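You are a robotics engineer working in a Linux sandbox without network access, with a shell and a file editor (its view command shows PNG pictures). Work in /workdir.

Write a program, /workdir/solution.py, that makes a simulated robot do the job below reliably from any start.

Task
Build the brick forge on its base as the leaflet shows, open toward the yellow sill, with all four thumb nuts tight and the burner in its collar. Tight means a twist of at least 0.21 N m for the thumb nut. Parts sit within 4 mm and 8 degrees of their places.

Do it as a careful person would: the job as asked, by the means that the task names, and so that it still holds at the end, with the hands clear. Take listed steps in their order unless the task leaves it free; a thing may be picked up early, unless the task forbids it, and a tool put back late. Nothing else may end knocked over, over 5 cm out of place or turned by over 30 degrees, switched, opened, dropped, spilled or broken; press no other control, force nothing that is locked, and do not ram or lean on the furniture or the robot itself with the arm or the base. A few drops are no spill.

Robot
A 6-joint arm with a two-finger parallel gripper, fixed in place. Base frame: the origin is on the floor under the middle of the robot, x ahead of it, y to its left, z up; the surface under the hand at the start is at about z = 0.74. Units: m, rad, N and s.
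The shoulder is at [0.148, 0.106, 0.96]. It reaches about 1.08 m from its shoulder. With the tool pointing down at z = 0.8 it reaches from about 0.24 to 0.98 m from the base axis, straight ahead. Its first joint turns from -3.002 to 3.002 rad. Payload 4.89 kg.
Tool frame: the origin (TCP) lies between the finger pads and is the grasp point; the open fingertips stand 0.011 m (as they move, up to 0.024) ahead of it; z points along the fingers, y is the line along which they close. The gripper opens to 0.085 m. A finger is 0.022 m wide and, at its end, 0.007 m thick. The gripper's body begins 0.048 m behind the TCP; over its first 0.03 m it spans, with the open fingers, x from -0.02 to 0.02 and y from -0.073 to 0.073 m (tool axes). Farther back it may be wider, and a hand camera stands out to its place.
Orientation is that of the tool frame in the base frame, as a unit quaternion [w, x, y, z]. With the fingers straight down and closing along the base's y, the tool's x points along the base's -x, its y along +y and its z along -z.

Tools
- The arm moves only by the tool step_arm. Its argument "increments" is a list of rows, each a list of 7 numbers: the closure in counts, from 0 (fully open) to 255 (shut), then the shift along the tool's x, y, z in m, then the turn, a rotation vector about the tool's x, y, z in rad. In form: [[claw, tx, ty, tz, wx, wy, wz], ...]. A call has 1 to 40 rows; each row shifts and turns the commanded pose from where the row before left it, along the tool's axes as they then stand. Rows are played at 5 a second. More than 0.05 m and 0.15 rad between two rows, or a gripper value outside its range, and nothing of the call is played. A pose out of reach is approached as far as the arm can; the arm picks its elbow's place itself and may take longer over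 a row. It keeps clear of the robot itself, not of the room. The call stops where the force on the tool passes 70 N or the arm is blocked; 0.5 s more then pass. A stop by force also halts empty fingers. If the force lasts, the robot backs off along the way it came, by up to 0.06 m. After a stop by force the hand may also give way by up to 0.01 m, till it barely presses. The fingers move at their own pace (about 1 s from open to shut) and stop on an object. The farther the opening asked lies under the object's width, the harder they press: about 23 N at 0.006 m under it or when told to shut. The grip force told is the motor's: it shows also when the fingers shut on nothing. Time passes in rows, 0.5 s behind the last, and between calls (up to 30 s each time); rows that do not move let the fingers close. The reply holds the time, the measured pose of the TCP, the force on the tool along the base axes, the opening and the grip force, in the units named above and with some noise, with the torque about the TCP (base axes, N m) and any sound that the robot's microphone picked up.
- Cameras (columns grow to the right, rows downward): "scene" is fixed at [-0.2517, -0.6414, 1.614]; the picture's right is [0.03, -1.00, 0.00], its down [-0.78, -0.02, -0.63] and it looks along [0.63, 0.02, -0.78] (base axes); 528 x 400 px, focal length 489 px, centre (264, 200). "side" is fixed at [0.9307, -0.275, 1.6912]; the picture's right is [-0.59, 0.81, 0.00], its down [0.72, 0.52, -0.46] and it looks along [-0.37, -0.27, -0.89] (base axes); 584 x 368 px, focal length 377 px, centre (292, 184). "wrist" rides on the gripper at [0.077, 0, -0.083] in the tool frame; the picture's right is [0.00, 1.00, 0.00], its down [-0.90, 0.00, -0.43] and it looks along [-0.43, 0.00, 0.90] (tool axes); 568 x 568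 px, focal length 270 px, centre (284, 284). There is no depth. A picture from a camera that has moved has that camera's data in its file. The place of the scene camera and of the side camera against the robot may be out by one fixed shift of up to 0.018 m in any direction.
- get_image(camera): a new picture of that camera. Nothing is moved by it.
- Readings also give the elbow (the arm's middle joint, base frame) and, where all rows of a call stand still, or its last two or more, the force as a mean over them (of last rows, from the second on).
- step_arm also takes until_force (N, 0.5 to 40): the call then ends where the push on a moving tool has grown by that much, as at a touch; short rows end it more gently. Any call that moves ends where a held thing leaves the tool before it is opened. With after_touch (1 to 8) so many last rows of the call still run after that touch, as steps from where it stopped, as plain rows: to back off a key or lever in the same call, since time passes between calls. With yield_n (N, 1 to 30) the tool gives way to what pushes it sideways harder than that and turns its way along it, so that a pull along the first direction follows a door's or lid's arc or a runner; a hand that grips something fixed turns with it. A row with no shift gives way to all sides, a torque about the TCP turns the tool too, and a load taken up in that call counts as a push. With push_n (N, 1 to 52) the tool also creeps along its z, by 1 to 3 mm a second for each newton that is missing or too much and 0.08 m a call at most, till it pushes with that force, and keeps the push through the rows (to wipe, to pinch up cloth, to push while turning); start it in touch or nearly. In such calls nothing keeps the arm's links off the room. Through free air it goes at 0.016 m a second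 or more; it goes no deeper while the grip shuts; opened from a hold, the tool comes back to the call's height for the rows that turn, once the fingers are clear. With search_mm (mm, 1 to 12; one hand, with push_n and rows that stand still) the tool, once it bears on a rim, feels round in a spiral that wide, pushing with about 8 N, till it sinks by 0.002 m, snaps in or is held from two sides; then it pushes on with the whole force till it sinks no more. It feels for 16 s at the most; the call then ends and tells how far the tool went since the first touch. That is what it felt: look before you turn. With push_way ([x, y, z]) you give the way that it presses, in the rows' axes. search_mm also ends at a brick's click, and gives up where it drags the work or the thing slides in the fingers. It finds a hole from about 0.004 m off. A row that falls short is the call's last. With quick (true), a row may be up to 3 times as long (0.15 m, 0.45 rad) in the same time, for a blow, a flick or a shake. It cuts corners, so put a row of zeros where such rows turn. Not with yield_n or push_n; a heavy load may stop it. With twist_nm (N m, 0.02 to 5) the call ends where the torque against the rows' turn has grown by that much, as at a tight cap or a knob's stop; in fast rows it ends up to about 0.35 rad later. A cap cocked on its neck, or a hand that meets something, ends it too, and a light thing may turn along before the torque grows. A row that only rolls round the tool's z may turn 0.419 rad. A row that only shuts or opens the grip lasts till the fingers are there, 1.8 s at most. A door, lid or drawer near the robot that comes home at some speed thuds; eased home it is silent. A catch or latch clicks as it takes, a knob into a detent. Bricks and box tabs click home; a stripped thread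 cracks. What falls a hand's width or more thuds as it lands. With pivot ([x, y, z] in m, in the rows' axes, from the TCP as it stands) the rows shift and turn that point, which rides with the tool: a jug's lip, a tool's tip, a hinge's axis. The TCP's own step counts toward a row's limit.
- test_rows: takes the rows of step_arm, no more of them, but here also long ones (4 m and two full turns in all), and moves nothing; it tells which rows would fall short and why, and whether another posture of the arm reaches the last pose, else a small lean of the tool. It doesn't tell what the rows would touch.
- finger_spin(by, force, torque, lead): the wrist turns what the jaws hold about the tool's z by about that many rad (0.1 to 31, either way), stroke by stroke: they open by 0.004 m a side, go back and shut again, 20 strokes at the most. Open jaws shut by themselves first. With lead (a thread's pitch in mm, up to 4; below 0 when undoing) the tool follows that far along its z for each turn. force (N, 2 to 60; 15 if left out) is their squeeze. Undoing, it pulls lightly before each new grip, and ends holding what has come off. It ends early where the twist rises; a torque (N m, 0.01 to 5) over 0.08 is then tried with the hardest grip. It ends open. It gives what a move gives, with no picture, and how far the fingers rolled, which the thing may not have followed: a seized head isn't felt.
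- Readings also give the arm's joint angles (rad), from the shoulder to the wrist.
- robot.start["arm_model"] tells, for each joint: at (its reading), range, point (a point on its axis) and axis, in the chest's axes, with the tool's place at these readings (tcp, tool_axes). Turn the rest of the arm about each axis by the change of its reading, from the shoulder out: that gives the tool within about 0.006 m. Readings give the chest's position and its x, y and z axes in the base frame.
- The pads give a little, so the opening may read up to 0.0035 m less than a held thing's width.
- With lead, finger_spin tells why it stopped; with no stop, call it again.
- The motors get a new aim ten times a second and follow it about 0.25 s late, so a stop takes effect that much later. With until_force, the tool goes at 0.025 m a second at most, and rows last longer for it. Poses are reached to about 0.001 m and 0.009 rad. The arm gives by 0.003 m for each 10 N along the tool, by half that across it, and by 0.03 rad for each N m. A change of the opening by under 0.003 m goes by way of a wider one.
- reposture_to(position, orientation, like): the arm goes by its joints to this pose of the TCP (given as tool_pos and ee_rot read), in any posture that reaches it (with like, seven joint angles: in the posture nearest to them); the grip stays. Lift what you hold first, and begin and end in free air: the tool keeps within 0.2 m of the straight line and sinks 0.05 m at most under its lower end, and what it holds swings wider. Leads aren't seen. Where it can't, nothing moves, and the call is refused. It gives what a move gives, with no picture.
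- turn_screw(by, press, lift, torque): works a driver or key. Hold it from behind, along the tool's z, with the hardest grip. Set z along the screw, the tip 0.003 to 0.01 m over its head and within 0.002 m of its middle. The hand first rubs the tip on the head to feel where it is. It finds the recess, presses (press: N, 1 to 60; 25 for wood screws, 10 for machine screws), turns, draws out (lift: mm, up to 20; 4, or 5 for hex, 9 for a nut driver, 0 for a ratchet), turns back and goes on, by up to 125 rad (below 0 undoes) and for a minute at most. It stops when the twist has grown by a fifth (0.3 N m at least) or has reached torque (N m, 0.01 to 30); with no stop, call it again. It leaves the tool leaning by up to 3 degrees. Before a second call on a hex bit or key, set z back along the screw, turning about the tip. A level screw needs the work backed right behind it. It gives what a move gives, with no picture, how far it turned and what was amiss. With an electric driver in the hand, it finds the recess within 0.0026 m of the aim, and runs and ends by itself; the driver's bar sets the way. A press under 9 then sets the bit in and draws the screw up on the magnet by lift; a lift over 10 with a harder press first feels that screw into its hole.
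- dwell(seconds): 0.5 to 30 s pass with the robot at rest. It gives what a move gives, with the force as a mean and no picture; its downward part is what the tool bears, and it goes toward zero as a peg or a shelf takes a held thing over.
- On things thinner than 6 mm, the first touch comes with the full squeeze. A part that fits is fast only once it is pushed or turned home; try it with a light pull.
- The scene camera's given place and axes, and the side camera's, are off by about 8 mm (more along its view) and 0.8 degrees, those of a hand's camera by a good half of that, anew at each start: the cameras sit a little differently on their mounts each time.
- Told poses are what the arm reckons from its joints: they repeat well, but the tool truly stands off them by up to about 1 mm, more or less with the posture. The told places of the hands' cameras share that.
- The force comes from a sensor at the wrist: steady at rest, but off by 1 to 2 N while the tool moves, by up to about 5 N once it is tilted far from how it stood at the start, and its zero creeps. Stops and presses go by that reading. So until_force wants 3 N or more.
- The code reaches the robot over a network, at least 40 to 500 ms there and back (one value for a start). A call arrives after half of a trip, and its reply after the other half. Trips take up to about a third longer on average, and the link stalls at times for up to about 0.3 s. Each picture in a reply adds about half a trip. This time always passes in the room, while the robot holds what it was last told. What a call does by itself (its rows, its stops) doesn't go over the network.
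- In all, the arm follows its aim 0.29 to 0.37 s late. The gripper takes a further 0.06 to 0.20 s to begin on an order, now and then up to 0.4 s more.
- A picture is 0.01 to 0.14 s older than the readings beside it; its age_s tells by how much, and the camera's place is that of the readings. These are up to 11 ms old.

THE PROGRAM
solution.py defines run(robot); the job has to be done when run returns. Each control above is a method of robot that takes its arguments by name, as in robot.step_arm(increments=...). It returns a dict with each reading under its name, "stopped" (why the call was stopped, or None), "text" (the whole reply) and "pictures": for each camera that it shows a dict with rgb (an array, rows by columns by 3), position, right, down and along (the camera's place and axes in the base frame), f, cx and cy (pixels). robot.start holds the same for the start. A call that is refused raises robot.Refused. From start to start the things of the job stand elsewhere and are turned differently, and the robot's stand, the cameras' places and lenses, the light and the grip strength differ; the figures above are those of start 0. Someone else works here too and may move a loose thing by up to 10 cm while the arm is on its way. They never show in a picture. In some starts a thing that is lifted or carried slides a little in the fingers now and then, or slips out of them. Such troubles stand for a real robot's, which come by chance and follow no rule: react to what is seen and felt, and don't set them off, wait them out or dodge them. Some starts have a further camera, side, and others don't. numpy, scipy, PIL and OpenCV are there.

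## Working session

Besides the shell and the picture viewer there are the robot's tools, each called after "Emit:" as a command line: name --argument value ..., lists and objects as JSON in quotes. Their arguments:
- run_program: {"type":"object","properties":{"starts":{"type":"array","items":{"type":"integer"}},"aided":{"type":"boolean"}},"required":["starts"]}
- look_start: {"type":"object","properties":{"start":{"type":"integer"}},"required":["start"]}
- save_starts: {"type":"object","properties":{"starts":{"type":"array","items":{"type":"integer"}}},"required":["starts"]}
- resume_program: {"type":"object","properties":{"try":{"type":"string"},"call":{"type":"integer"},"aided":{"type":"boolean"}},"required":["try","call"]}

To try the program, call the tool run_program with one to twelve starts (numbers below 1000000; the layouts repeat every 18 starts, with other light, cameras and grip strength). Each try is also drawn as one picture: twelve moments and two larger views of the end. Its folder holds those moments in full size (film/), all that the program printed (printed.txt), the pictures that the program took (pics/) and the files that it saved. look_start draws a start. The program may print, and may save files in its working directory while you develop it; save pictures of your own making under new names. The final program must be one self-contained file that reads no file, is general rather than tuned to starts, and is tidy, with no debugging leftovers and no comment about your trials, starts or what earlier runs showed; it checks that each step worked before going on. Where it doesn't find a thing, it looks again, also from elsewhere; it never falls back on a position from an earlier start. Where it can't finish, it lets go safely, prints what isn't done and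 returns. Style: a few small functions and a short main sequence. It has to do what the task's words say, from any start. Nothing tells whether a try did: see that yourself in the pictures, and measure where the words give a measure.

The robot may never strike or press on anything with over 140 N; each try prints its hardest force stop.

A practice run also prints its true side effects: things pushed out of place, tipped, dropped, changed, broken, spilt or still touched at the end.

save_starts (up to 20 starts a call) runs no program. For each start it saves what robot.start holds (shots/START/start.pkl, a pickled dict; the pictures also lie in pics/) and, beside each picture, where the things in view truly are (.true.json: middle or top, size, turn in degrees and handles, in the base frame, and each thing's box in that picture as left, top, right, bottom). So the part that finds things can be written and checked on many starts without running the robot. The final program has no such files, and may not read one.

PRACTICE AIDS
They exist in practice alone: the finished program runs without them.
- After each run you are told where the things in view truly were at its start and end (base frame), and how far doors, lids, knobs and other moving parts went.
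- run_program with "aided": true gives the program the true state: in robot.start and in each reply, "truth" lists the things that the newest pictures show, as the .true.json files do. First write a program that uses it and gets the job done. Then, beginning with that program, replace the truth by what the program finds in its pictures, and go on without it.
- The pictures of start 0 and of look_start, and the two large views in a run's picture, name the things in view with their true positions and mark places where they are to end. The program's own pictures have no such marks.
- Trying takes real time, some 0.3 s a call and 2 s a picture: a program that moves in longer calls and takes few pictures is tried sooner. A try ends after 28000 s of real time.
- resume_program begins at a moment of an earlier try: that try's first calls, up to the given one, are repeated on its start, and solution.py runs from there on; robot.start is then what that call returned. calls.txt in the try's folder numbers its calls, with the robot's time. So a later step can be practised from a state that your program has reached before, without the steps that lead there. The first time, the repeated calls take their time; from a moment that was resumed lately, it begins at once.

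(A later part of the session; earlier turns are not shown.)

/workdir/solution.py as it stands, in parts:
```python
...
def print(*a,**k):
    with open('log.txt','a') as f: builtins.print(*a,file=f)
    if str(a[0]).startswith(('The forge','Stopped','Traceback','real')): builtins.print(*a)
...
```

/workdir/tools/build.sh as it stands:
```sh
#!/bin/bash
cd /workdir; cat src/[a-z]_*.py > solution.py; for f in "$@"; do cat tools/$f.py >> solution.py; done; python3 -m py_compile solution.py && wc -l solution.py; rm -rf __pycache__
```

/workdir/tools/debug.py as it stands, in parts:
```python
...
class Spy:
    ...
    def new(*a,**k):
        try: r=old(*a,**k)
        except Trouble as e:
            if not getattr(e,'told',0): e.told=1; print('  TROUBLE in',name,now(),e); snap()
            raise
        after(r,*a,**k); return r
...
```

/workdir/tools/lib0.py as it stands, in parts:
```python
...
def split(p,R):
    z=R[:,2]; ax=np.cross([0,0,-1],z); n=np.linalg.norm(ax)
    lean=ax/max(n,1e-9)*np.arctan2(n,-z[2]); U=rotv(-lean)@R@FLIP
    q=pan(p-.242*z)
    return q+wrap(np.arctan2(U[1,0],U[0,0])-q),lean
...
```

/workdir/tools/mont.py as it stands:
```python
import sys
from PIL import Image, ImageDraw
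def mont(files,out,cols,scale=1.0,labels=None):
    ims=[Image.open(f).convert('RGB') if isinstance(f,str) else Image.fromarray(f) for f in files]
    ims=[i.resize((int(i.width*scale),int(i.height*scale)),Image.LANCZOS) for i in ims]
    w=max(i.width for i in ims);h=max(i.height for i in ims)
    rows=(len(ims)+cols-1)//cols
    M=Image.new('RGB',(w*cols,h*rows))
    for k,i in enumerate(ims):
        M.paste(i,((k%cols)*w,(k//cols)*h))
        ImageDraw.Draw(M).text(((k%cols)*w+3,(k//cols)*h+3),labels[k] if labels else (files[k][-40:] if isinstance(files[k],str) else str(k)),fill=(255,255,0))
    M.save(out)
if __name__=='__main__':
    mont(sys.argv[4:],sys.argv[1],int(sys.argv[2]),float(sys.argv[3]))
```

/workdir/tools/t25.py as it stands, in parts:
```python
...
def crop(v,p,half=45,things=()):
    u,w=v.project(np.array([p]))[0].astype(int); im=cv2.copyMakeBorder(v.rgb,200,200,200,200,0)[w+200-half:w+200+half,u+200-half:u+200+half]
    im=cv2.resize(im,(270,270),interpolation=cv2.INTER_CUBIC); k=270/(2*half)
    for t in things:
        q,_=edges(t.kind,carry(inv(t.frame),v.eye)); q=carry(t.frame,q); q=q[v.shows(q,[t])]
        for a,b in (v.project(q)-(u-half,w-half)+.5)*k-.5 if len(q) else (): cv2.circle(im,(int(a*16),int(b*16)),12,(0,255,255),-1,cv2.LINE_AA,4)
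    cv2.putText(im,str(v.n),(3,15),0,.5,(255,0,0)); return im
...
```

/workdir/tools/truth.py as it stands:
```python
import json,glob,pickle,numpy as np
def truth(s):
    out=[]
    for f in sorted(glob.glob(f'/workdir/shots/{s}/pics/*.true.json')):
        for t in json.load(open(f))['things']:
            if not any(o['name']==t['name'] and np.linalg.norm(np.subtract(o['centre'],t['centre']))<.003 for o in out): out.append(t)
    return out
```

```bash
cd /workdir && tools/build.sh && grep -n -i -e truth -e 'open(' -e 'debug' -e 'start [0-9]' solution.py; head -40 solution.py; cp solution.py v/solution_clean_030.py
```

```text
1312 solution.py
"""Builds the brick forge: three courses of bricks, the roof, four thumb nuts and the burner.

The wrist camera is calibrated on the bench, and every part is found by fitting its edges to the
pictures.  Each part is looked at before it is picked, again in the hand, and again in its place.
"""
import contextlib
import functools
import itertools
from collections import Counter, namedtuple

import cv2
import numpy as np
from scipy import ndimage
from scipy.optimize import least_squares
from scipy.spatial.transform import Rotation

X, Y, Z = np.eye(3)


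# ---------------------------------------------------------------- geometry

def pose(position=(0, 0, 0), turn=(0, 0, 0)):
    frame = np.eye(4)
    frame[:3, :3] = Rotation.from_rotvec(turn).as_matrix()
    frame[:3, 3] = position
    return frame


def shifted(frame, step):
    return pose(step) @ frame


def carry(frame, points):
    return points @ frame[:3, :3].T + frame[:3, 3]


def turn_of(frame):
    return Rotation.from_matrix(frame[:3, :3]).as_rotvec()
```

Emit:
run_program --starts '[108,109,110,111,112,113,114,115,116,117,118,119]' --aided false

```text
start 108: the program ran to its end; ended at 1817 s after 631 calls; force stops 0; side effects: none; picture: runs/030_start108/film.png
truly, at the start (base frame, m): forge base middle [0.523, -0.642, 0.816], turned 136.0 degrees; long brick middle [0.769, -0.466, 0.765], turned -45.0 degrees; short brick middle [0.119, -0.941, 0.756], turned 127.0 degrees; short brick middle [0.348, -0.695, 0.764], turned 86.0 degrees; medium brick middle [0.886, -0.423, 0.762], turned -46.0 degrees; medium brick middle [0.742, -0.535, 0.765], turned -44.0 degrees; plain brick middle [0.133, -0.769, 0.761], turned 3.0 degrees; long brick middle [0.725, -0.316, 0.765], turned -50.0 degrees; short brick middle [0.296, -0.558, 0.756], turned 48.0 degrees; short brick middle [0.578, -0.444, 0.765], turned 129.0 degrees; forge roof middle [0.363, -0.915, 0.785], turned -135.0 degrees; gas burner middle [0.211, -0.635, 0.801], turned 51.0 degrees; thumb nut middle [0.445, -0.457, 0.748], turned -46.0 degrees; thumb nut middle [0.733, -0.188, 0.748], turned -23.0 degrees; thumb nut middle [0.586, -0.294, 0.748], turned 7.0 degrees; thumb nut middle [0.514, -0.339, 0.748], turned -165.0 degrees
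truly, at the end (base frame, m): forge base middle [0.523, -0.642, 0.816], turned 136.0 degrees; long brick middle [0.479, -0.687, 0.78], turned -44.0 degrees; short brick middle [0.471, -0.579, 0.844], turned -134.0 degrees; short brick middle [0.588, -0.693, 0.78], turned -134.0 degrees; medium brick middle [0.457, -0.592, 0.812], turned -135.0 degrees; medium brick middle [0.575, -0.708, 0.812], turned -134.0 degrees; plain brick middle [0.48, -0.686, 0.812], turned -44.0 degrees; long brick middle [0.48, -0.687, 0.844], turned -45.0 degrees; short brick middle [0.471, -0.579, 0.78], turned -134.0 degrees; short brick middle [0.587, -0.694, 0.844], turned -135.0 degrees; forge roof middle [0.516, -0.65, 0.886], turned -45.0 degrees; gas burner middle [0.516, -0.65, 0.927], turned 65.0 degrees; thumb nut middle [0.538, -0.744, 0.89], turned -77.0 degrees; thumb nut middle [0.421, -0.629, 0.89], turned -98.0 degrees; thumb nut middle [0.611, -0.67, 0.89], turned -25.0 degrees; thumb nut middle [0.494, -0.555, 0.89], turned 164.0 degrees
plain: it is not where it was
The forge is built.

start 109: the program ran to its end; ended at 1807 s after 597 calls; force stops 0; side effects: none; picture: runs/030_start109/film.png
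truly, at the start (base frame, m): forge base middle [0.448, -0.667, 0.816], turned -135.0 degrees; long brick middle [0.733, -0.501, 0.765], turned -45.0 degrees; short brick middle [0.531, -0.781, 0.756], turned 35.0 degrees; short brick middle [0.04, -0.953, 0.756], turned -129.0 degrees; medium brick middle [0.658, -0.619, 0.765], turned -45.0 degrees; medium brick middle [0.706, -0.571, 0.765], turned -44.0 degrees; plain brick middle [0.257, -0.798, 0.765], turned 21.0 degrees; long brick middle [0.772, -0.412, 0.765], turned -45.0 degrees; short brick middle [0.499, -0.373, 0.756], turned 56.0 degrees; short brick middle [0.585, -0.415, 0.765], turned -128.0 degrees; forge roof middle [0.328, -0.95, 0.785], turned -135.0 degrees; gas burner middle [0.103, -1.017, 0.801], turned 170.0 degrees; thumb nut middle [0.578, -0.306, 0.748], turned -149.0 degrees; thumb nut middle [0.487, -0.505, 0.753], turned -15.0 degrees; thumb nut middle [0.691, -0.223, 0.748], turned 130.0 degrees; thumb nut middle [0.532, -0.206, 0.748], turned -135.0 degrees
truly, at the end (base frame, m): forge base middle [0.448, -0.667, 0.816], turned -135.0 degrees; long brick middle [0.491, -0.711, 0.78], turned -135.0 degrees; short brick middle [0.5, -0.603, 0.844], turned -46.0 degrees; short brick middle [0.383, -0.718, 0.844], turned -45.0 degrees; medium brick middle [0.513, -0.615, 0.812], turned -45.0 degrees; medium brick middle [0.396, -0.731, 0.812], turned -46.0 degrees; plain brick middle [0.492, -0.71, 0.812], turned -135.0 degrees; long brick middle [0.492, -0.71, 0.844], turned -136.0 degrees; short brick middle [0.383, -0.719, 0.78], turned -45.0 degrees; short brick middle [0.499, -0.602, 0.78], turned -45.0 degrees; forge roof middle [0.455, -0.673, 0.886], turned -135.0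 degrees; gas burner middle [0.455, -0.673, 0.927], turned -161.0 degrees; thumb nut middle [0.476, -0.579, 0.89], turned -179.0 degrees; thumb nut middle [0.549, -0.652, 0.89], turned 19.0 degrees; thumb nut middle [0.36, -0.695, 0.89], turned 67.0 degrees; thumb nut middle [0.434, -0.768, 0.89], turned 156.0 degrees
plain: it is not where it was
The forge is built.

start 110: the program ran to its end; ended at 1818 s after 542 calls; force stops 0; side effects: none; picture: runs/030_start110/film.png
truly, at the start (base frame, m): forge base middle [0.463, -0.699, 0.816], turned -136.0 degrees; long brick middle [0.698, -0.466, 0.765], turned -45.0 degrees; short brick middle [0.016, -0.863, 0.762], turned 9.0 degrees; short brick middle [0.164, -0.558, 0.756], turned 168.0 degrees; medium brick middle [0.282, -0.55, 0.756], turned 124.0 degrees; medium brick middle [0.671, -0.535, 0.765], turned -44.0 degrees; plain brick middle [0.08, -0.705, 0.756], turned -136.0 degrees; long brick middle [0.782, -0.475, 0.765], turned -46.0 degrees; short brick middle [0.527, -0.455, 0.765], turned -86.0 degrees; short brick middle [0.446, -0.337, 0.756], turned -105.0 degrees; forge roof middle [0.293, -0.915, 0.785], turned -135.0 degrees; gas burner middle [0.062, -0.955, 0.801], turned 106.0 degrees; thumb nut middle [0.822, -0.385, 0.748], turned 130.0 degrees; thumb nut middle [0.604, -0.358, 0.757], turned 89.0 degrees; thumb nut middle [0.608, -0.262, 0.753], turned -151.0 degrees; thumb nut middle [0.356, -0.453, 0.748], turned -161.0 degrees
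truly, at the end (base frame, m): forge base middle [0.463, -0.698, 0.816], turned -136.0 degrees; long brick middle [0.506, -0.742, 0.78], turned -136.0 degrees; short brick middle [0.398, -0.749, 0.844], turned -46.0 degrees; short brick middle [0.515, -0.635, 0.844], turned -46.0 degrees; medium brick middle [0.411, -0.762, 0.812], turned 134.0 degrees; medium brick middle [0.529, -0.648, 0.812], turned -46.0 degrees; plain brick middle [0.506, -0.743, 0.812], turned -136.0 degrees; long brick middle [0.506, -0.742, 0.844], turned -136.0 degrees; short brick middle [0.516, -0.635, 0.78], turned -46.0 degrees; short brick middle [0.398, -0.749, 0.78], turned -46.0 degrees; forge roof middle [0.47, -0.706, 0.886], turned -137.0 degrees; gas burner middle [0.47, -0.706, 0.927], turned 143.0 degrees; thumb nut middle [0.375, -0.725, 0.89], turned 50.0 degrees; thumb nut middle [0.447, -0.8, 0.89], turned -33.0 degrees; thumb nut middle [0.493, -0.611, 0.89], turned 167.0 degrees; thumb nut middle [0.565, -0.686, 0.89], turned 165.0 degrees
The forge is built.

start 111: the program ran to its end; ended at 1556 s after 546 calls; force stops 0; side effects: none; picture: runs/030_start111/film.png
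truly, at the start (base frame, m): forge base middle [0.62, -0.065, 0.816], turned -95.0 degrees; long brick middle [0.723, 0.264, 0.765], turned 0.0 degrees; short brick middle [0.584, -0.318, 0.765], turned 0.0 degrees; short brick middle [0.594, -0.392, 0.765], turned 177.0 degrees; medium brick middle [0.787, 0.068, 0.763], turned 103.0 degrees; medium brick middle [0.753, 0.196, 0.765], turned 1.0 degrees; plain brick middle [0.57, -0.542, 0.761], turned -135.0 degrees; long brick middle [0.763, 0.357, 0.765], turned 173.0 degrees; short brick middle [0.567, 0.187, 0.765], turned 72.0 degrees; short brick middle [0.506, 0.408, 0.756], turned -170.0 degrees; forge roof middle [0.751, -0.36, 0.785], turned -91.0 degrees; gas burner middle [0.458, -0.232, 0.801], turned 76.0 degrees; thumb nut middle [0.642, 0.196, 0.757], turned 135.0 degrees; thumb nut middle [0.474, 0.04, 0.748], turned 164.0 degrees; thumb nut middle [0.641, 0.108, 0.757], turned 142.0 degrees; thumb nut middle [0.475, 0.204, 0.748], turned -130.0 degrees
truly, at the end (base frame, m): forge base middle [0.62, -0.065, 0.816], turned -95.0 degrees; long brick middle [0.682, -0.07, 0.78], turned -95.0 degrees; short brick middle [0.619, 0.018, 0.78], turned -5.0 degrees; short brick middle [0.618, 0.018, 0.844], turned -5.0 degrees; medium brick middle [0.622, -0.147, 0.812], turned 175.0 degrees; medium brick middle [0.636, 0.017, 0.812], turned -5.0 degrees; plain brick middle [0.68, -0.07, 0.812], turned -95.0 degrees; long brick middle [0.681, -0.071, 0.844], turned 86.0 degrees; short brick middle [0.605, -0.146, 0.78], turned -5.0 degrees; short brick middle [0.605, -0.147, 0.844], turned -5.0 degrees; forge roof middle [0.629, -0.066, 0.886], turned -95.0 degrees; gas burner middle [0.629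, -0.066, 0.927], turned 102.0 degrees; thumb nut middle [0.688, 0.012, 0.89], turned 98.0 degrees; thumb nut middle [0.585, 0.021, 0.89], turned 126.0 degrees; thumb nut middle [0.675, -0.152, 0.89], turned 148.0 degrees; thumb nut middle [0.571, -0.143, 0.89], turned 154.0 degrees
short: it is not where it was
The forge is built.

start 112: the program ran to its end; ended at 1604 s after 580 calls; force stops 0; side effects: none; picture: runs/030_start112/film.png
truly, at the start (base frame, m): forge base middle [0.421, -0.555, 0.816], turned -132.0 degrees; long brick middle [0.698, -0.395, 0.765], turned -45.0 degrees; short brick middle [0.161, -0.499, 0.756], turned -114.0 degrees; short brick middle [0.194, -0.719, 0.765], turned -12.0 degrees; medium brick middle [0.623, -0.513, 0.765], turned -45.0 degrees; medium brick middle [0.671, -0.465, 0.765], turned -44.0 degrees; plain brick middle [0.007, -0.794, 0.762], turned -153.0 degrees; long brick middle [0.746, -0.347, 0.765], turned -45.0 degrees; short brick middle [0.505, -0.395, 0.765], turned -44.0 degrees; short brick middle [0.553, -0.346, 0.765], turned -46.0 degrees; forge roof middle [0.293, -0.844, 0.785], turned -135.0 degrees; gas burner middle [0.01, -0.649, 0.801], turned -13.0 degrees; thumb nut middle [0.481, -0.113, 0.748], turned -33.0 degrees; thumb nut middle [0.661, -0.22, 0.757], turned 20.0 degrees; thumb nut middle [0.312, -0.305, 0.748], turned 92.0 degrees; thumb nut middle [0.519, -0.231, 0.748], turned -33.0 degrees
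truly, at the end (base frame, m): forge base middle [0.421, -0.555, 0.816], turned -132.0 degrees; long brick middle [0.468, -0.596, 0.844], turned -132.0 degrees; short brick middle [0.469, -0.487, 0.844], turned -42.0 degrees; short brick middle [0.359, -0.61, 0.844], turned -43.0 degrees; medium brick middle [0.373, -0.623, 0.812], turned -43.0 degrees; medium brick middle [0.483, -0.5, 0.812], turned -42.0 degrees; plain brick middle [0.467, -0.597, 0.812], turned 48.0 degrees; long brick middle [0.466, -0.596, 0.78], turned -132.0 degrees; short brick middle [0.359, -0.61, 0.78], turned -42.0 degrees; short brick middle [0.469, -0.488, 0.78], turned -43.0 degrees; forge roof middle [0.429, -0.561, 0.886], turned -133.0 degrees; gas burner middle [0.428, -0.561, 0.927], turned 65.0 degrees; thumb nut middle [0.334, -0.587, 0.89], turned -113.0 degrees; thumb nut middle [0.521, -0.536, 0.89], turned -55.0 degrees; thumb nut middle [0.444, -0.466, 0.89], turned 58.0 degrees; thumb nut middle [0.411, -0.657, 0.89], turned -101.0 degrees
nut: it is not where it was
The forge is built.

start 113: the program ran to its end; ended at 1543 s after 515 calls; force stops 0; side effects: none; picture: runs/030_start113/film.png
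truly, at the start (base frame, m): forge base middle [0.472, -0.484, 0.816], turned -136.0 degrees; long brick middle [0.769, -0.325, 0.765], turned -45.0 degrees; short brick middle [0.316, -0.364, 0.756], turned 50.0 degrees; short brick middle [0.156, -0.549, 0.756], turned -112.0 degrees; medium brick middle [0.686, -0.489, 0.764], turned -133.0 degrees; medium brick middle [0.742, -0.394, 0.765], turned -44.0 degrees; plain brick middle [0.083, -0.786, 0.756], turned -41.0 degrees; long brick middle [0.576, -0.203, 0.763], turned 144.0 degrees; short brick middle [0.576, -0.324, 0.765], turned -44.0 degrees; short brick middle [0.441, -0.246, 0.756], turned -142.0 degrees; forge roof middle [0.363, -0.774, 0.785], turned -135.0 degrees; gas burner middle [0.261, -0.729, 0.81], turned 150.0 degrees; thumb nut middle [0.658, -0.41, 0.757], turned 86.0 degrees; thumb nut middle [0.924, -0.245, 0.748], turned 135.0 degrees; thumb nut middle [0.496, -0.269, 0.748], turned -42.0 degrees; thumb nut middle [0.843, -0.197, 0.748], turned -58.0 degrees
truly, at the end (base frame, m): forge base middle [0.472, -0.483, 0.816], turned -135.0 degrees; long brick middle [0.515, -0.528, 0.844], turned -135.0 degrees; short brick middle [0.407, -0.536, 0.844], turned -46.0 degrees; short brick middle [0.408, -0.536, 0.78], turned -46.0 degrees; medium brick middle [0.537, -0.432, 0.812], turned -45.0 degrees; medium brick middle [0.42, -0.548, 0.812], turned -46.0 degrees; plain brick middle [0.515, -0.528, 0.812], turned -136.0 degrees; long brick middle [0.515, -0.528, 0.78], turned 45.0 degrees; short brick middle [0.525, -0.42, 0.78], turned -45.0 degrees; short brick middle [0.524, -0.42, 0.844], turned -45.0 degrees; forge roof middle [0.479, -0.491, 0.886], turned -135.0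 degrees; gas burner middle [0.479, -0.491, 0.927], turned 178.0 degrees; thumb nut middle [0.574, -0.47, 0.89], turned 55.0 degrees; thumb nut middle [0.384, -0.511, 0.89], turned 60.0 degrees; thumb nut middle [0.501, -0.396, 0.89], turned -71.0 degrees; thumb nut middle [0.457, -0.585, 0.89], turned -141.0 degrees
nut: it slipped out of the fingers
The forge is built.

start 114: the program ran to its end; ended at 1787 s after 609 calls; force stops 0; side effects: none; picture: runs/030_start114/film.png
truly, at the start (base frame, m): forge base middle [0.505, -0.588, 0.816], turned 48.0 degrees; long brick middle [0.804, -0.431, 0.765], turned -45.0 degrees; short brick middle [0.306, -0.62, 0.763], turned -55.0 degrees; short brick middle [0.333, -0.471, 0.756], turned 83.0 degrees; medium brick middle [0.729, -0.548, 0.765], turned -45.0 degrees; medium brick middle [0.777, -0.5, 0.765], turned -44.0 degrees; plain brick middle [0.102, -0.815, 0.762], turned -139.0 degrees; long brick middle [0.731, -0.164, 0.756], turned 135.0 degrees; short brick middle [0.522, -0.235, 0.756], turned 20.0 degrees; short brick middle [0.604, -0.452, 0.765], turned 116.0 degrees; forge roof middle [0.377, -0.88, 0.785], turned -141.0 degrees; gas burner middle [0.366, -0.688, 0.81], turned 139.0 degrees; thumb nut middle [0.88, -0.385, 0.757], turned -142.0 degrees; thumb nut middle [0.754, -0.305, 0.757], turned 165.0 degrees; thumb nut middle [0.649, -0.18, 0.748], turned -6.0 degrees; thumb nut middle [0.925, -0.356, 0.748], turned 59.0 degrees
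truly, at the end (base frame, m): forge base middle [0.505, -0.588, 0.816], turned 48.0 degrees; long brick middle [0.459, -0.546, 0.78], turned -132.0 degrees; short brick middle [0.457, -0.654, 0.78], turned 138.0 degrees; short brick middle [0.566, -0.532, 0.78], turned 138.0 degrees; medium brick middle [0.443, -0.643, 0.812], turned -42.0 degrees; medium brick middle [0.554, -0.52, 0.812], turned -42.0 degrees; plain brick middle [0.461, -0.546, 0.812], turned -132.0 degrees; long brick middle [0.46, -0.546, 0.844], turned -132.0 degrees; short brick middle [0.457, -0.654, 0.844], turned 138.0 degrees; short brick middle [0.567, -0.533, 0.844], turned 138.0 degrees; forge roof middle [0.498, -0.582, 0.886], turned -132.0 degrees; gas burner middle [0.498, -0.582, 0.927], turned 153.0 degrees; thumb nut middle [0.591, -0.555, 0.89], turned 135.0 degrees; thumb nut middle [0.514, -0.485, 0.89], turned 90.0 degrees; thumb nut middle [0.404, -0.607, 0.89], turned -80.0 degrees; thumb nut middle [0.481, -0.677, 0.89], turned -66.0 degrees
long: it slipped out of the fingers
nut: it slipped out of the fingers
The forge is built.

start 115: the program ran to its end; ended at 1466 s after 479 calls; force stops 0; side effects: none; picture: runs/030_start115/film.png
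truly, at the start (base frame, m): forge base middle [0.547, -0.619, 0.816], turned -130.0 degrees; long brick middle [0.804, -0.431, 0.765], turned -45.0 degrees; short brick middle [0.219, -0.665, 0.761], turned 121.0 degrees; short brick middle [0.281, -0.549, 0.756], turned -134.0 degrees; medium brick middle [0.729, -0.548, 0.765], turned -45.0 degrees; medium brick middle [0.777, -0.5, 0.765], turned -44.0 degrees; plain brick middle [0.148, -0.767, 0.762], turned -6.0 degrees; long brick middle [0.928, -0.434, 0.765], turned 134.0 degrees; short brick middle [0.506, -0.296, 0.756], turned -112.0 degrees; short brick middle [0.631, -0.393, 0.765], turned 70.0 degrees; forge roof middle [0.399, -0.88, 0.785], turned -135.0 degrees; gas burner middle [0.228, -0.875, 0.81], turned 55.0 degrees; thumb nut middle [0.617, -0.277, 0.748], turned 137.0 degrees; thumb nut middle [0.603, -0.116, 0.748], turned -137.0 degrees; thumb nut middle [0.853, -0.276, 0.748], turned -132.0 degrees; thumb nut middle [0.399, -0.504, 0.748], turned -169.0 degrees
truly, at the end (base frame, m): forge base middle [0.546, -0.618, 0.816], turned -130.0 degrees; long brick middle [0.594, -0.658, 0.78], turned -130.0 degrees; short brick middle [0.487, -0.675, 0.844], turned -40.0 degrees; short brick middle [0.592, -0.55, 0.78], turned -40.0 degrees; medium brick middle [0.5, -0.688, 0.812], turned -40.0 degrees; medium brick middle [0.608, -0.562, 0.812], turned -40.0 degrees; plain brick middle [0.593, -0.657, 0.812], turned -131.0 degrees; long brick middle [0.593, -0.658, 0.844], turned 49.0 degrees; short brick middle [0.486, -0.676, 0.78], turned -41.0 degrees; short brick middle [0.593, -0.551, 0.844], turned -41.0 degrees; forge roof middle [0.553, -0.626, 0.886], turned -131.0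 degrees; gas burner middle [0.553, -0.625, 0.927], turned 69.0 degrees; thumb nut middle [0.54, -0.721, 0.89], turned 59.0 degrees; thumb nut middle [0.461, -0.654, 0.89], turned 150.0 degrees; thumb nut middle [0.567, -0.529, 0.89], turned -151.0 degrees; thumb nut middle [0.646, -0.596, 0.89], turned 172.0 degrees
The forge is built.

start 116: the program ran to its end; ended at 1798 s after 642 calls; force stops 0; side effects: none; picture: runs/030_start116/film.png
truly, at the start (base frame, m): forge base middle [0.638, -0.005, 0.816], turned -90.0 degrees; long brick middle [0.723, 0.314, 0.765], turned 0.0 degrees; short brick middle [0.557, -0.501, 0.756], turned 16.0 degrees; short brick middle [0.498, -0.171, 0.762], turned 9.0 degrees; medium brick middle [0.753, 0.178, 0.765], turned 0.0 degrees; medium brick middle [0.753, 0.246, 0.765], turned 1.0 degrees; plain brick middle [0.789, -0.054, 0.756], turned -94.0 degrees; long brick middle [0.75, 0.385, 0.765], turned -8.0 degrees; short brick middle [0.474, 0.306, 0.756], turned -100.0 degrees; short brick middle [0.46, 0.14, 0.756], turned -170.0 degrees; forge roof middle [0.754, -0.29, 0.785], turned -90.0 degrees; gas burner middle [0.44, -0.326, 0.801], turned 149.0 degrees; thumb nut middle [0.461, 0.074, 0.748], turned 56.0 degrees; thumb nut middle [0.608, 0.2, 0.757], turned 151.0 degrees; thumb nut middle [0.496, 0.429, 0.748], turned 72.0 degrees; thumb nut middle [0.422, 0.202, 0.748], turned -103.0 degrees
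truly, at the end (base frame, m): forge base middle [0.638, -0.005, 0.816], turned -90.0 degrees; long brick middle [0.7, -0.005, 0.78], turned 90.0 degrees; short brick middle [0.629, -0.087, 0.78], turned 0.0 degrees; short brick middle [0.629, 0.077, 0.78], turned 0.0 degrees; medium brick middle [0.648, 0.078, 0.812], turned 0.0 degrees; medium brick middle [0.647, -0.087, 0.812], turned -1.0 degrees; plain brick middle [0.699, -0.006, 0.812], turned -91.0 degrees; long brick middle [0.7, -0.005, 0.844], turned -90.0 degrees; short brick middle [0.629, 0.077, 0.844], turned 0.0 degrees; short brick middle [0.628, -0.087, 0.844], turned 0.0 degrees; forge roof middle [0.648, -0.004, 0.886], turned -90.0 degrees; gas burner middle [0.647, -0.004, 0.927], turned -154.0 degrees; thumb nut middle [0.596, 0.077, 0.89], turned 27.0 degrees; thumb nut middle [0.7, 0.077, 0.89], turned 118.0 degrees; thumb nut middle [0.596, -0.087, 0.89], turned -1.0 degrees; thumb nut middle [0.7, -0.087, 0.89], turned 180.0 degrees
plain: it is not where it was
The forge is built.

start 117: the program ran to its end; ended at 1610 s after 537 calls; force stops 0; side effects: none; picture: runs/030_start117/film.png
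truly, at the start (base frame, m): forge base middle [0.473, -0.611, 0.816], turned -135.0 degrees; long brick middle [0.774, -0.431, 0.765], turned 137.0 degrees; short brick middle [0.328, -0.505, 0.756], turned 174.0 degrees; short brick middle [-0.011, -0.805, 0.756], turned 63.0 degrees; medium brick middle [0.658, -0.548, 0.765], turned -45.0 degrees; medium brick middle [0.706, -0.5, 0.765], turned -44.0 degrees; plain brick middle [0.216, -0.744, 0.765], turned -139.0 degrees; long brick middle [0.841, -0.397, 0.765], turned -36.0 degrees; short brick middle [0.577, -0.417, 0.765], turned 20.0 degrees; short brick middle [0.489, -0.195, 0.756], turned -132.0 degrees; forge roof middle [0.336, -0.855, 0.785], turned -134.0 degrees; gas burner middle [0.121, -0.912, 0.801], turned -121.0 degrees; thumb nut middle [0.365, -0.395, 0.748], turned -135.0 degrees; thumb nut middle [0.738, -0.228, 0.748], turned -169.0 degrees; thumb nut middle [0.523, -0.373, 0.757], turned -34.0 degrees; thumb nut middle [0.439, -0.432, 0.748], turned 147.0 degrees
truly, at the end (base frame, m): forge base middle [0.473, -0.611, 0.816], turned -135.0 degrees; long brick middle [0.517, -0.655, 0.78], turned 45.0 degrees; short brick middle [0.525, -0.547, 0.844], turned -46.0 degrees; short brick middle [0.41, -0.662, 0.844], turned -45.0 degrees; medium brick middle [0.423, -0.676, 0.812], turned -45.0 degrees; medium brick middle [0.538, -0.559, 0.812], turned -45.0 degrees; plain brick middle [0.518, -0.655, 0.812], turned -135.0 degrees; long brick middle [0.517, -0.654, 0.844], turned -135.0 degrees; short brick middle [0.525, -0.546, 0.78], turned -45.0 degrees; short brick middle [0.41, -0.663, 0.78], turned -45.0 degrees; forge roof middle [0.48, -0.619, 0.886], turned -135.0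 degrees; gas burner middle [0.48, -0.618, 0.927], turned -103.0 degrees; thumb nut middle [0.459, -0.713, 0.89], turned -179.0 degrees; thumb nut middle [0.386, -0.639, 0.89], turned 118.0 degrees; thumb nut middle [0.502, -0.523, 0.89], turned -68.0 degrees; thumb nut middle [0.575, -0.597, 0.89], turned 104.0 degrees
short: it is not where it was
The forge is built.

start 118: the program ran to its end; ended at 1459 s after 526 calls; force stops 0; side effects: none; picture: runs/030_start118/film.png
truly, at the start (base frame, m): forge base middle [0.503, -0.579, 0.816], turned -130.0 degrees; long brick middle [0.769, -0.395, 0.765], turned -45.0 degrees; short brick middle [0.123, -0.747, 0.764], turned -85.0 degrees; short brick middle [0.263, -0.72, 0.765], turned 20.0 degrees; medium brick middle [0.694, -0.513, 0.765], turned -45.0 degrees; medium brick middle [0.742, -0.465, 0.765], turned -44.0 degrees; plain brick middle [0.237, -0.548, 0.756], turned -169.0 degrees; long brick middle [0.902, -0.395, 0.765], turned 125.0 degrees; short brick middle [0.599, -0.36, 0.765], turned 42.0 degrees; short brick middle [0.505, -0.23, 0.756], turned -74.0 degrees; forge roof middle [0.363, -0.844, 0.785], turned -135.0 degrees; gas burner middle [0.174, -0.895, 0.801], turned 96.0 degrees; thumb nut middle [0.662, -0.12, 0.748], turned 32.0 degrees; thumb nut middle [0.62, -0.18, 0.748], turned 151.0 degrees; thumb nut middle [0.453, -0.348, 0.748], turned 149.0 degrees; thumb nut middle [0.784, -0.195, 0.748], turned -166.0 degrees
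truly, at the end (base frame, m): forge base middle [0.503, -0.579, 0.816], turned -130.0 degrees; long brick middle [0.55, -0.62, 0.78], turned -129.0 degrees; short brick middle [0.549, -0.511, 0.844], turned -40.0 degrees; short brick middle [0.444, -0.637, 0.844], turned -40.0 degrees; medium brick middle [0.457, -0.649, 0.812], turned -40.0 degrees; medium brick middle [0.563, -0.523, 0.812], turned -40.0 degrees; plain brick middle [0.551, -0.62, 0.812], turned -130.0 degrees; long brick middle [0.55, -0.62, 0.844], turned 50.0 degrees; short brick middle [0.445, -0.637, 0.78], turned -40.0 degrees; short brick middle [0.548, -0.511, 0.78], turned -40.0 degrees; forge roof middle [0.511, -0.586, 0.886], turned -130.0 degrees; gas burner middle [0.511, -0.586, 0.927], turned 124.0 degrees; thumb nut middle [0.498, -0.682, 0.89], turned -38.0 degrees; thumb nut middle [0.418, -0.615, 0.89], turned 86.0 degrees; thumb nut middle [0.603, -0.556, 0.89], turned 121.0 degrees; thumb nut middle [0.523, -0.49, 0.89], turned 129.0 degrees
The forge is built.

start 119: the program ran to its end; ended at 1596 s after 527 calls; force stops 0; side effects: none; picture: runs/030_start119/film.png
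truly, at the start (base frame, m): forge base middle [0.677, -0.115, 0.816], turned -91.0 degrees; long brick middle [0.723, 0.214, 0.765], turned 0.0 degrees; short brick middle [0.616, -0.353, 0.765], turned 7.0 degrees; short brick middle [0.488, -0.158, 0.756], turned 106.0 degrees; medium brick middle [0.753, 0.078, 0.765], turned 0.0 degrees; medium brick middle [0.753, 0.146, 0.765], turned 1.0 degrees; plain brick middle [0.68, -0.602, 0.756], turned -147.0 degrees; long brick middle [0.723, 0.282, 0.765], turned 0.0 degrees; short brick middle [0.493, -0.021, 0.756], turned 93.0 degrees; short brick middle [0.492, 0.164, 0.762], turned 20.0 degrees; forge roof middle [0.754, -0.39, 0.785], turned -90.0 degrees; gas burner middle [0.65, -0.283, 0.81], turned -8.0 degrees; thumb nut middle [0.611, 0.117, 0.757], turned 57.0 degrees; thumb nut middle [0.396, 0.237, 0.748], turned 47.0 degrees; thumb nut middle [0.61, 0.357, 0.748], turned -19.0 degrees; thumb nut middle [0.744, 0.364, 0.748], turned 109.0 degrees
truly, at the end (base frame, m): forge base middle [0.677, -0.114, 0.816], turned -91.0 degrees; long brick middle [0.74, -0.115, 0.78], turned -91.0 degrees; short brick middle [0.668, -0.197, 0.844], turned -1.0 degrees; short brick middle [0.667, -0.195, 0.78], turned 0.0 degrees; medium brick middle [0.689, -0.032, 0.812], turned -1.0 degrees; medium brick middle [0.685, -0.197, 0.812], turned -2.0 degrees; plain brick middle [0.74, -0.115, 0.812], turned 89.0 degrees; long brick middle [0.739, -0.116, 0.844], turned -91.0 degrees; short brick middle [0.671, -0.032, 0.844], turned -1.0 degrees; short brick middle [0.671, -0.032, 0.78], turned -1.0 degrees; forge roof middle [0.688, -0.114, 0.886], turned -91.0 degrees; gas burner middle [0.688, -0.114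, 0.927], turned 14.0 degrees; thumb nut middle [0.74, -0.034, 0.89], turned 31.0 degrees; thumb nut middle [0.636, -0.032, 0.89], turned -27.0 degrees; thumb nut middle [0.634, -0.196, 0.89], turned -135.0 degrees; thumb nut middle [0.738, -0.198, 0.89], turned 90.0 degrees
long: it slipped out of the fingers
The forge is built.
```

```bash
cd /workdir && ls runs/030_start108 && cat runs/030_start108/printed.txt && grep -n -e 'TWISTS' -e 'def spin' -A0 solution.py && sed -n '/def spin(/,/^$/p' solution.py && grep -n -i 'spin' runs/030_start108/calls.txt | head -20; cat tools/off.py | head -60; sed -n '/^Slot/,/^SLOTS/p' solution.py
```

```text
calls.txt
film
film.png
pics
printed.txt
solution.py
plain: it is not where it was
The forge is built.
410:TWISTS = (0.30, 0.30, 0.30, 0.27, 0.24, 0.24)
--
538:    def spin(self, twist):
--
1267:def spin_down(arm, bench, slot):
--
1277:        for twist in TWISTS:
    def spin(self, twist):
        """Screws on what is between the fingers by a few turns; tells whether it came up to this twist."""
        self.reading = self.robot.finger_spin(by=31, torque=twist, lead=1.25)
        self.aim, self.claw = self.tool, int(255 * (1 - min(self.opening, OPEN) / OPEN))
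        return "rose to the torque" in (self.reading["stopped"] or "")

552:552 1141.9 s finger_spin
554:554 1222.4 s finger_spin
562:562 1302.5 s finger_spin
564:564 1382.6 s finger_spin
572:572 1461.8 s finger_spin
574:574 1542.4 s finger_spin
582:582 1625.0 s finger_spin
584:584 1703.5 s finger_spin
592:592 1730.5 s finger_spin
600:600 1756.0 s finger_spin
import sys,os,pickle,time; sys.path.insert(0,'/workdir/tools')
import glob
src=''.join(open(f).read() for f in sorted(glob.glob('/workdir/src/[a-z]_*.py')))
exec(compile(src,'/workdir/v/forge.py','exec')); open('/workdir/v/forge.py','w').write(src)
from truth import truth
from mont import mont
np.set_printoptions(precision=4,suppress=True,linewidth=170)
NAMES=['first']+['sur%d'%i for i in range(6)]+['cal%d'%i for i in range(4)]
def mkview(f,cam):
    r=pickle.load(open(f,'rb')); p,q,w=r['pose']; T=pose(p); T[:3,:3]=Rotation.from_quat([*q[1:],q[0]]).as_matrix()
    return View(r['pictures']['wrist'],T,w,cam)
def views_of(s):
    cam=Camera(); V=[mkview(f'/workdir/runs/{"006" if s<9 else "007"}_start{s}/{n}.pkl',cam) for n in NAMES]
    f=f'/workdir/v/cam{s}.pkl'
    if not os.path.exists(f): cam.wood,cam.mount=wood_colour(V),camera_mount(V); pickle.dump((cam.mount,cam.wood),open(f,'wb'))
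    cam.mount,cam.wood=pickle.load(open(f,'rb')); return V
KIND={'forge base':'base','forge roof':'roof','gas burner':'burner','thumb nut':'nut'}
def true_thing(t):
    k=KIND.get(t['name'],t['name'].split()[0]); F=pose(t['centre'],np.radians(t['yaw']+180*(k=='short'))*Z)
    if k=='base': F=F@pose((0,.01,-.052))
    if k=='roof': F=F@pose((0,0,-.015))
    th=Thing(k,F); th.tilt=t['tilt']; return th
def true_things(s): return [true_thing(t) for t in truth(s)]
def draw(view,things,scale=2,others=()):
    im=cv2.resize(np.clip(view.rgb*(125/np.median(view.rgb[:300,:,0])),0,255).astype('uint8'),None,fx=scale,fy=scale,interpolation=cv2.INTER_CUBIC)
    for t in things:
        p,_=edges(t.kind,carry(inv(t.frame),view.eye)); p=carry(t.frame,p); p=p[view.shows(p,[t,*others])]
        for u,v in (view.project(p)+.5)*scale-.5: cv2.circle(im,(int(u*16),int(v*16)),12,(0,255,255),-1,cv2.LINE_AA,4)
    return im
def loadv(run,n):
    d=pickle.load(open(f'/workdir/runs/{run}/v{n}.pkl','rb')); cam=Camera(); cam.mount,cam.wood=d['mount'],d['wood']; T=d['told']
    v=View(dict(rgb=cv2.imdecode(d['rgb'],1),f=d['f'],cx=284,cy=284,position=T[:3,3],right=T[:3,0],down=T[:3,1],along=T[:3,2]),d['tool'],d['opening'],cam)
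    v.d=d; v.n=n; v.things=[Thing(k,f) for k,f in d['things'] or []]; return v
def viewnums(run): return sorted(int(os.path.basename(f)[1:-4]) for f in glob.glob(f'/workdir/runs/{run}/v*.pkl'))
def bench_of(v):
    b=Bench(v.things[0],v.things[-1]); n=0
    while n<15 and 1+n<len(v.things)-1 and apart(v.things[1+n].frame,b.base.frame@SLOTS[n].places[0])<1e-5: n+=1
    b.built={s:Thing(s.kind,s.places[0]) for s in SLOTS[:n]}; b.loose=v.things[1+n:-1]; return b
```

View /workdir/runs/030_start114/film.png

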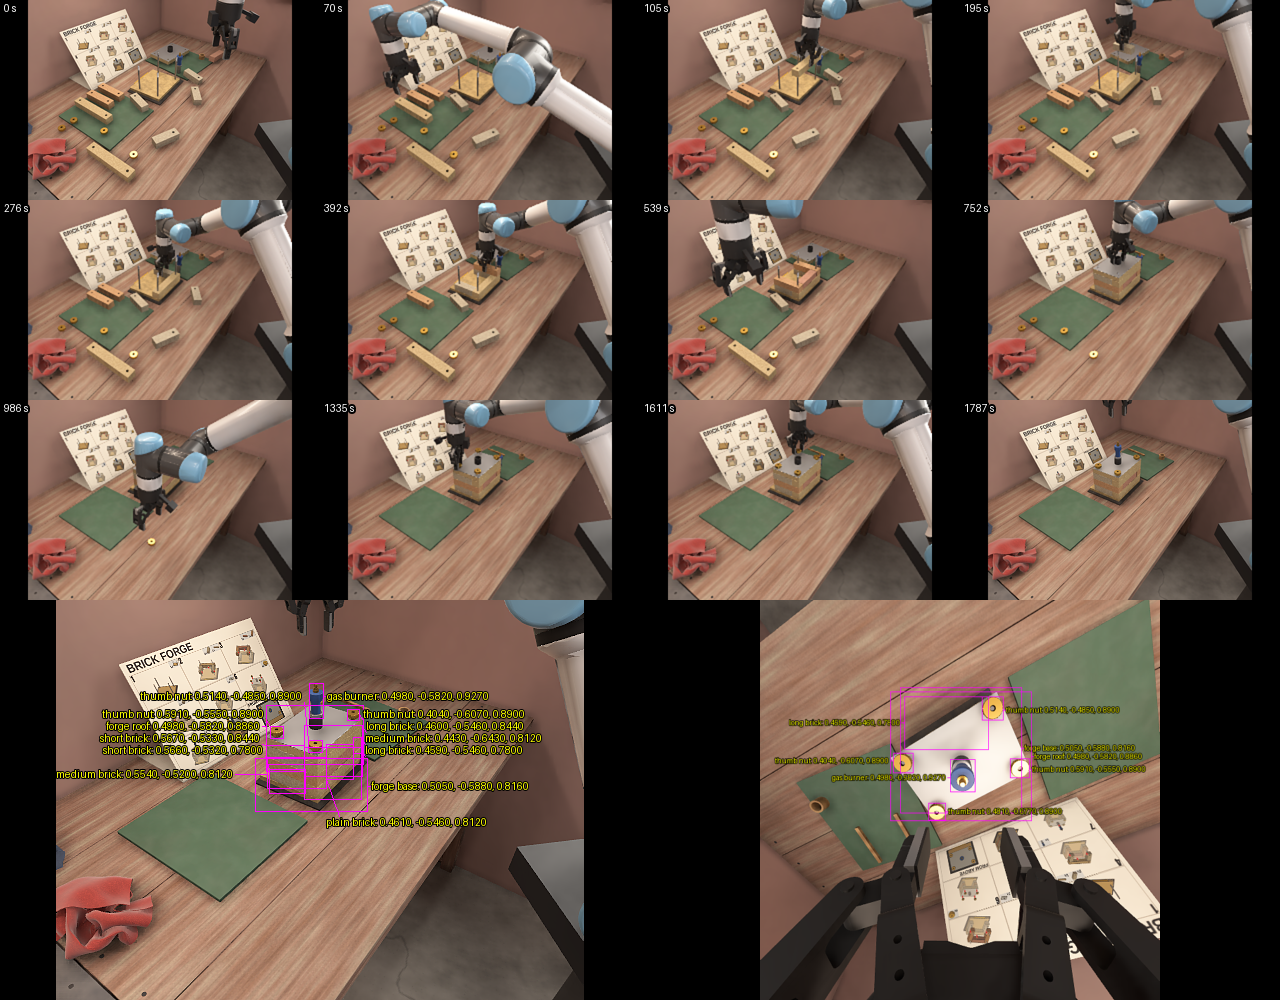

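```bash
cd /workdir && grep -n -A22 '^Slot' solution.py | head -70; cat > tools/ends030.txt <<'EOF'
108 base .523 -.642 .816 136; long .479 -.687 .78 -44; short .471 -.579 .844 -134; short .588 -.693 .78 -134; medium .457 -.592 .812 -135; medium .575 -.708 .812 -134; plain .48 -.686 .812 -44; long .48 -.687 .844 -45; short .471 -.579 .78 -134; short .587 -.694 .844 -135; roof .516 -.65 .886 -45; burner .516 -.65 .927 65; nut .538 -.744 .89 0; nut .421 -.629 .89 0; nut .611 -.67 .89 0; nut .494 -.555 .89 0
109 base .448 -.667 .816 -135; long .491 -.711 .78 -135; short .5 -.603 .844 -46; short .383 -.718 .844 -45; medium .513 -.615 .812 -45; medium .396 -.731 .812 -46; plain .492 -.71 .812 -135; long .492 -.71 .844 -136; short .383 -.719 .78 -45; short .499 -.602 .78 -45; roof .455 -.673 .886 -135; burner .455 -.673 .927 0; nut .476 -.579 .89 0; nut .549 -.652 .89 0; nut .36 -.695 .89 0; nut .434 -.768 .89 0
110 base .463 -.698 .816 -136; long .506 -.742 .78 -136; short .398 -.749 .844 -46; short .515 -.635 .844 -46; medium .411 -.762 .812 134; medium .529 -.648 .812 -46; plain .506 -.743 .812 -136; long .506 -.742 .844 -136; short .516 -.635 .78 -46; short .398 -.749 .78 -46; roof .47 -.706 .886 -137; burner .47 -.706 .927 0; nut .375 -.725 .89 0; nut .447 -.8 .89 0; nut .493 -.611 .89 0; nut .565 -.686 .89 0
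111 base .62 -.065 .816 -95; long .682 -.07 .78 -95; short .619 .018 .78 -5; short .618 .018 .844 -5; medium .622 -.147 .812 175; medium .636 .017 .812 -5; plain .68 -.07 .812 -95; long .681 -.071 .844 86; short .605 -.146 .78 -5; short .605 -.147 .844 -5; roof .629 -.066 .886 -95; burner .629 -.066 .927 0; nut .688 .012 .89 0; nut .585 .021 .89 0; nut .675 -.152 .89 0; nut .571 -.143 .89 0
112 base .421 -.555 .816 -132; long .468 -.596 .844 -132; short .469 -.487 .844 -42; short .359 -.61 .844 -43; medium .373 -.623 .812 -43; medium .483 -.5 .812 -42; plain .467 -.597 .812 48; long .466 -.596 .78 -132; short .359 -.61 .78 -42; short .469 -.488 .78 -43; roof .429 -.561 .886 -133; burner .428 -.561 .927 0; nut .334 -.587 .89 0; nut .521 -.536 .89 0; nut .444 -.466 .89 0; nut .411 -.657 .89 0
113 base .472 -.483 .816 -135; long .515 -.528 .844 -135; short .407 -.536 .844 -46; short .408 -.536 .78 -46; medium .537 -.432 .812 -45; medium .42 -.548 .812 -46; plain .515 -.528 .812 -136; long .515 -.528 .78 45; short .525 -.42 .78 -45; short .524 -.42 .844 -45; roof .479 -.491 .886 -135; burner .479 -.491 .927 0; nut .574 -.47 .89 0; nut .384 -.511 .89 0; nut .501 -.396 .89 0; nut .457 -.585 .89 0
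114 base .505 -.588 .816 48; long .459 -.546 .78 -132; short .457 -.654 .78 138; short .566 -.532 .78 138; medium .443 -.643 .812 -42; medium .554 -.52 .812 -42; plain .461 -.546 .812 -132; long .46 -.546 .844 -132; short .457 -.654 .844 138; short .567 -.533 .844 138; roof .498 -.582 .886 -132; burner .498 -.582 .927 0; nut .591 -.555 .89 0; nut .514 -.485 .89 0; nut .404 -.607 .89 0; nut .481 -.677 .89 0
115 base .546 -.618 .816 -130; long .594 -.658 .78 -130; short .487 -.675 .844 -40; short .592 -.55 .78 -40; medium .5 -.688 .812 -40; medium .608 -.562 .812 -40; plain .593 -.657 .812 -131; long .593 -.658 .844 49; short .486 -.676 .78 -41; short .593 -.551 .844 -41; roof .553 -.626 .886 -131; burner .553 -.625 .927 0; nut .54 -.721 .89 0; nut .461 -.654 .89 0; nut .567 -.529 .89 0; nut .646 -.596 .89 0
116 base .638 -.005 .816 -90; long .7 -.005 .78 90; short .629 -.087 .78 0; short .629 .077 .78 0; medium .648 .078 .812 0; medium .647 -.087 .812 -1; plain .699 -.006 .812 -91; long .7 -.005 .844 -90; short .629 .077 .844 0; short .628 -.087 .844 0; roof .648 -.004 .886 -90; burner .647 -.004 .927 0; nut .596 .077 .89 0; nut .7 .077 .89 0; nut .596 -.087 .89 0; nut .7 -.087 .89 0
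117 base .473 -.611 .816 -135; long .517 -.655 .78 45; short .525 -.547 .844 -46; short .41 -.662 .844 -45; medium .423 -.676 .812 -45; medium .538 -.559 .812 -45; plain .518 -.655 .812 -135; long .517 -.654 .844 -135; short .525 -.546 .78 -45; short .41 -.663 .78 -45; roof .48 -.619 .886 -135; burner .48 -.618 .927 0; nut .459 -.713 .89 0; nut .386 -.639 .89 0; nut .502 -.523 .89 0; nut .575 -.597 .89 0
118 base .503 -.579 .816 -130; long .55 -.62 .78 -129; short .549 -.511 .844 -40; short .444 -.637 .844 -40; medium .457 -.649 .812 -40; medium .563 -.523 .812 -40; plain .551 -.62 .812 -130; long .55 -.62 .844 50; short .445 -.637 .78 -40; short .548 -.511 .78 -40; roof .511 -.586 .886 -130; burner .511 -.586 .927 0; nut .498 -.682 .89 0; nut .418 -.615 .89 0; nut .603 -.556 .89 0; nut .523 -.49 .89 0
119 base .677 -.114 .816 -91; long .74 -.115 .78 -91; short .668 -.197 .844 -1; short .667 -.195 .78 0; medium .689 -.032 .812 -1; medium .685 -.197 .812 -2; plain .74 -.115 .812 89; long .739 -.116 .844 -91; short .671 -.032 .844 -1; short .671 -.032 .78 -1; roof .688 -.114 .886 -91; burner .688 -.114 .927 0; nut .74 -.034 .89 0; nut .636 -.032 .89 0; nut .634 -.196 .89 0; nut .738 -.198 .89 0
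EOF
cat > tools/ends.py <<'EOF'
import sys, numpy as np
ns={}; exec(open('/workdir/solution.py').read(), ns)
pose,inv,Z,SLOTS=ns['pose'],ns['inv'],ns['Z'],ns['SLOTS']
for line in open(sys.argv[1]):
    s,rest=line.split(' ',1); items=[(p.split()[0],*map(float,p.split()[1:])) for p in rest.split(';')]
    _,x,y,z,a=items[0]; B=pose((x,y,z),np.radians(a)*Z)@pose((0,.01,-.052)); worst=[]; used=set()
    for k,x,y,z,a in items[1:]:
        F=pose((x,y,z),np.radians(a+180*(k=='short'))*Z)
        if k=='roof': F=F@pose((0,0,-.015))
        L=inv(B)@F; best=None
        for i,sl in enumerate(SLOTS):
            if sl.kind!=k: continue
            for P in sl.places:
                d=np.linalg.norm(L[:3,3]-P[:3,3]); ang=0 if k in('nut','burner') else np.degrees(np.linalg.norm(ns['turn_of'](inv(P)@L)))
                c=(d*1000+ang*.01,d*1000,ang,i)
                if best is None or c<best: best=c
        used.add(best[3]); worst.append((round(best[1],1),round(best[2],1),k))
    print(s,len(used),'slots; worst mm',max(worst),'worst deg',max(worst,key=lambda w:w[1]))
EOF
python3 tools/ends.py tools/ends030.txt; for s in $(seq 108 119); do echo -n "$s spins: "; grep -c finger_spin runs/030_start$s/calls.txt; done
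```

```text
108 15 slots; worst mm (np.float64(1.8), np.float64(0.0), 'medium') worst deg (np.float64(0.2), np.float64(1.0), 'medium')
109 15 slots; worst mm (np.float64(1.5), np.float64(1.0), 'medium') worst deg (np.float64(0.0), np.float64(1.0), 'short')
110 15 slots; worst mm (np.float64(1.3), 0, 'burner') worst deg (np.float64(0.8), np.float64(1.0), 'roof')
111 15 slots; worst mm (np.float64(1.8), np.float64(0.0), 'plain') worst deg (np.float64(1.0), np.float64(1.0), 'long')
112 15 slots; worst mm (np.float64(1.5), np.float64(0.0), 'short') worst deg (np.float64(0.9), np.float64(1.0), 'short')
113 15 slots; worst mm (np.float64(1.4), np.float64(1.0), 'short') worst deg (np.float64(1.4), np.float64(1.0), 'short')
114 15 slots; worst mm (np.float64(2.1), np.float64(0.0), 'plain') worst deg (np.float64(0.5), np.float64(0.0), 'long')
115 15 slots; worst mm (np.float64(1.7), np.float64(1.0), 'roof') worst deg (np.float64(1.0), np.float64(1.0), 'plain')
116 15 slots; worst mm (np.float64(1.7), 0, 'burner') worst deg (np.float64(1.0), np.float64(1.0), 'medium')
117 15 slots; worst mm (np.float64(1.4), np.float64(0.0), 'short') worst deg (np.float64(0.0), np.float64(1.0), 'short')
118 15 slots; worst mm (np.float64(1.4), np.float64(0.0), 'short') worst deg (np.float64(1.2), np.float64(1.0), 'long')
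119 15 slots; worst mm (np.float64(1.5), np.float64(0.0), 'short') worst deg (np.float64(0.8), np.float64(1.0), 'short')
108 spins: 10
109 spins: 11
110 spins: 11
111 spins: 10
112 spins: 10
113 spins: 10
114 spins: 11
115 spins: 10
116 spins: 10
117 spins: 11
118 spins: 10
119 spins: 11
```

```bash
cd /workdir && ls runs/030_start108/film | head -20; python3 - <<'EOF'
from PIL import Image
ims=[Image.open(f'/workdir/runs/030_start{s}/film.png') for s in range(108,120)]
W=Image.new('RGB',(4*440,3*300))
for i,im in enumerate(ims):
    W.paste(im.crop((988,400,1280,600)).resize((440,300),Image.LANCZOS),((i%4)*440,(i//4)*300))
W.save('/workdir/v/ends030.png')
EOF
grep -h -e '    spin' runs/029_start76/log.txt | cut -c1-260 | head -12
```

```text
00_0s.png
01_71s.png
02_108s.png
03_199s.png
04_303s.png
05_420s.png
06_579s.png
07_799s.png
08_1037s.png
09_1383s.png
10_1625s.png
11_1817s.png
    spin 0.3 990s#540 [0.5207, -0.5354, 0.9054] 18.675 None []
    spin 0.3 1063s#542 [0.5216, -0.5351, 0.9054] 14.294 None []
    spin 0.3 1133s#544 [0.5218, -0.5348, 0.9072] 2.147 the twist at the wrist rose to the torque asked for []
    spin 0.3 1164s#552 [0.3348, -0.5879, 0.9058] 18.675 None []
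    spin 0.3 1236s#554 [0.3347, -0.5876, 0.9053] 17.698 the twist at the wrist rose to the torque asked for []
    spin 0.3 1325s#562 [0.4123, -0.657, 0.9067] 18.675 None []
    spin 0.3 1397s#564 [0.4118, -0.657, 0.9056] 17.698 the twist at the wrist rose to the torque asked for []
    spin 0.3 1484s#572 [0.4439, -0.4657, 0.9052] 17.541 None []
    spin 0.3 1565s#574 [0.4435, -0.4657, 0.9059] 17.698 the twist at the wrist rose to the torque asked for []
    spin 0.3 1653s#582 [0.5208, -0.5345, 0.9083] 0.0 the twist at the wrist rose to the torque asked for []
    spin 0.3 1677s#590 [0.3348, -0.5882, 0.9085] 0.0 the twist at the wrist rose to the torque asked for []
```

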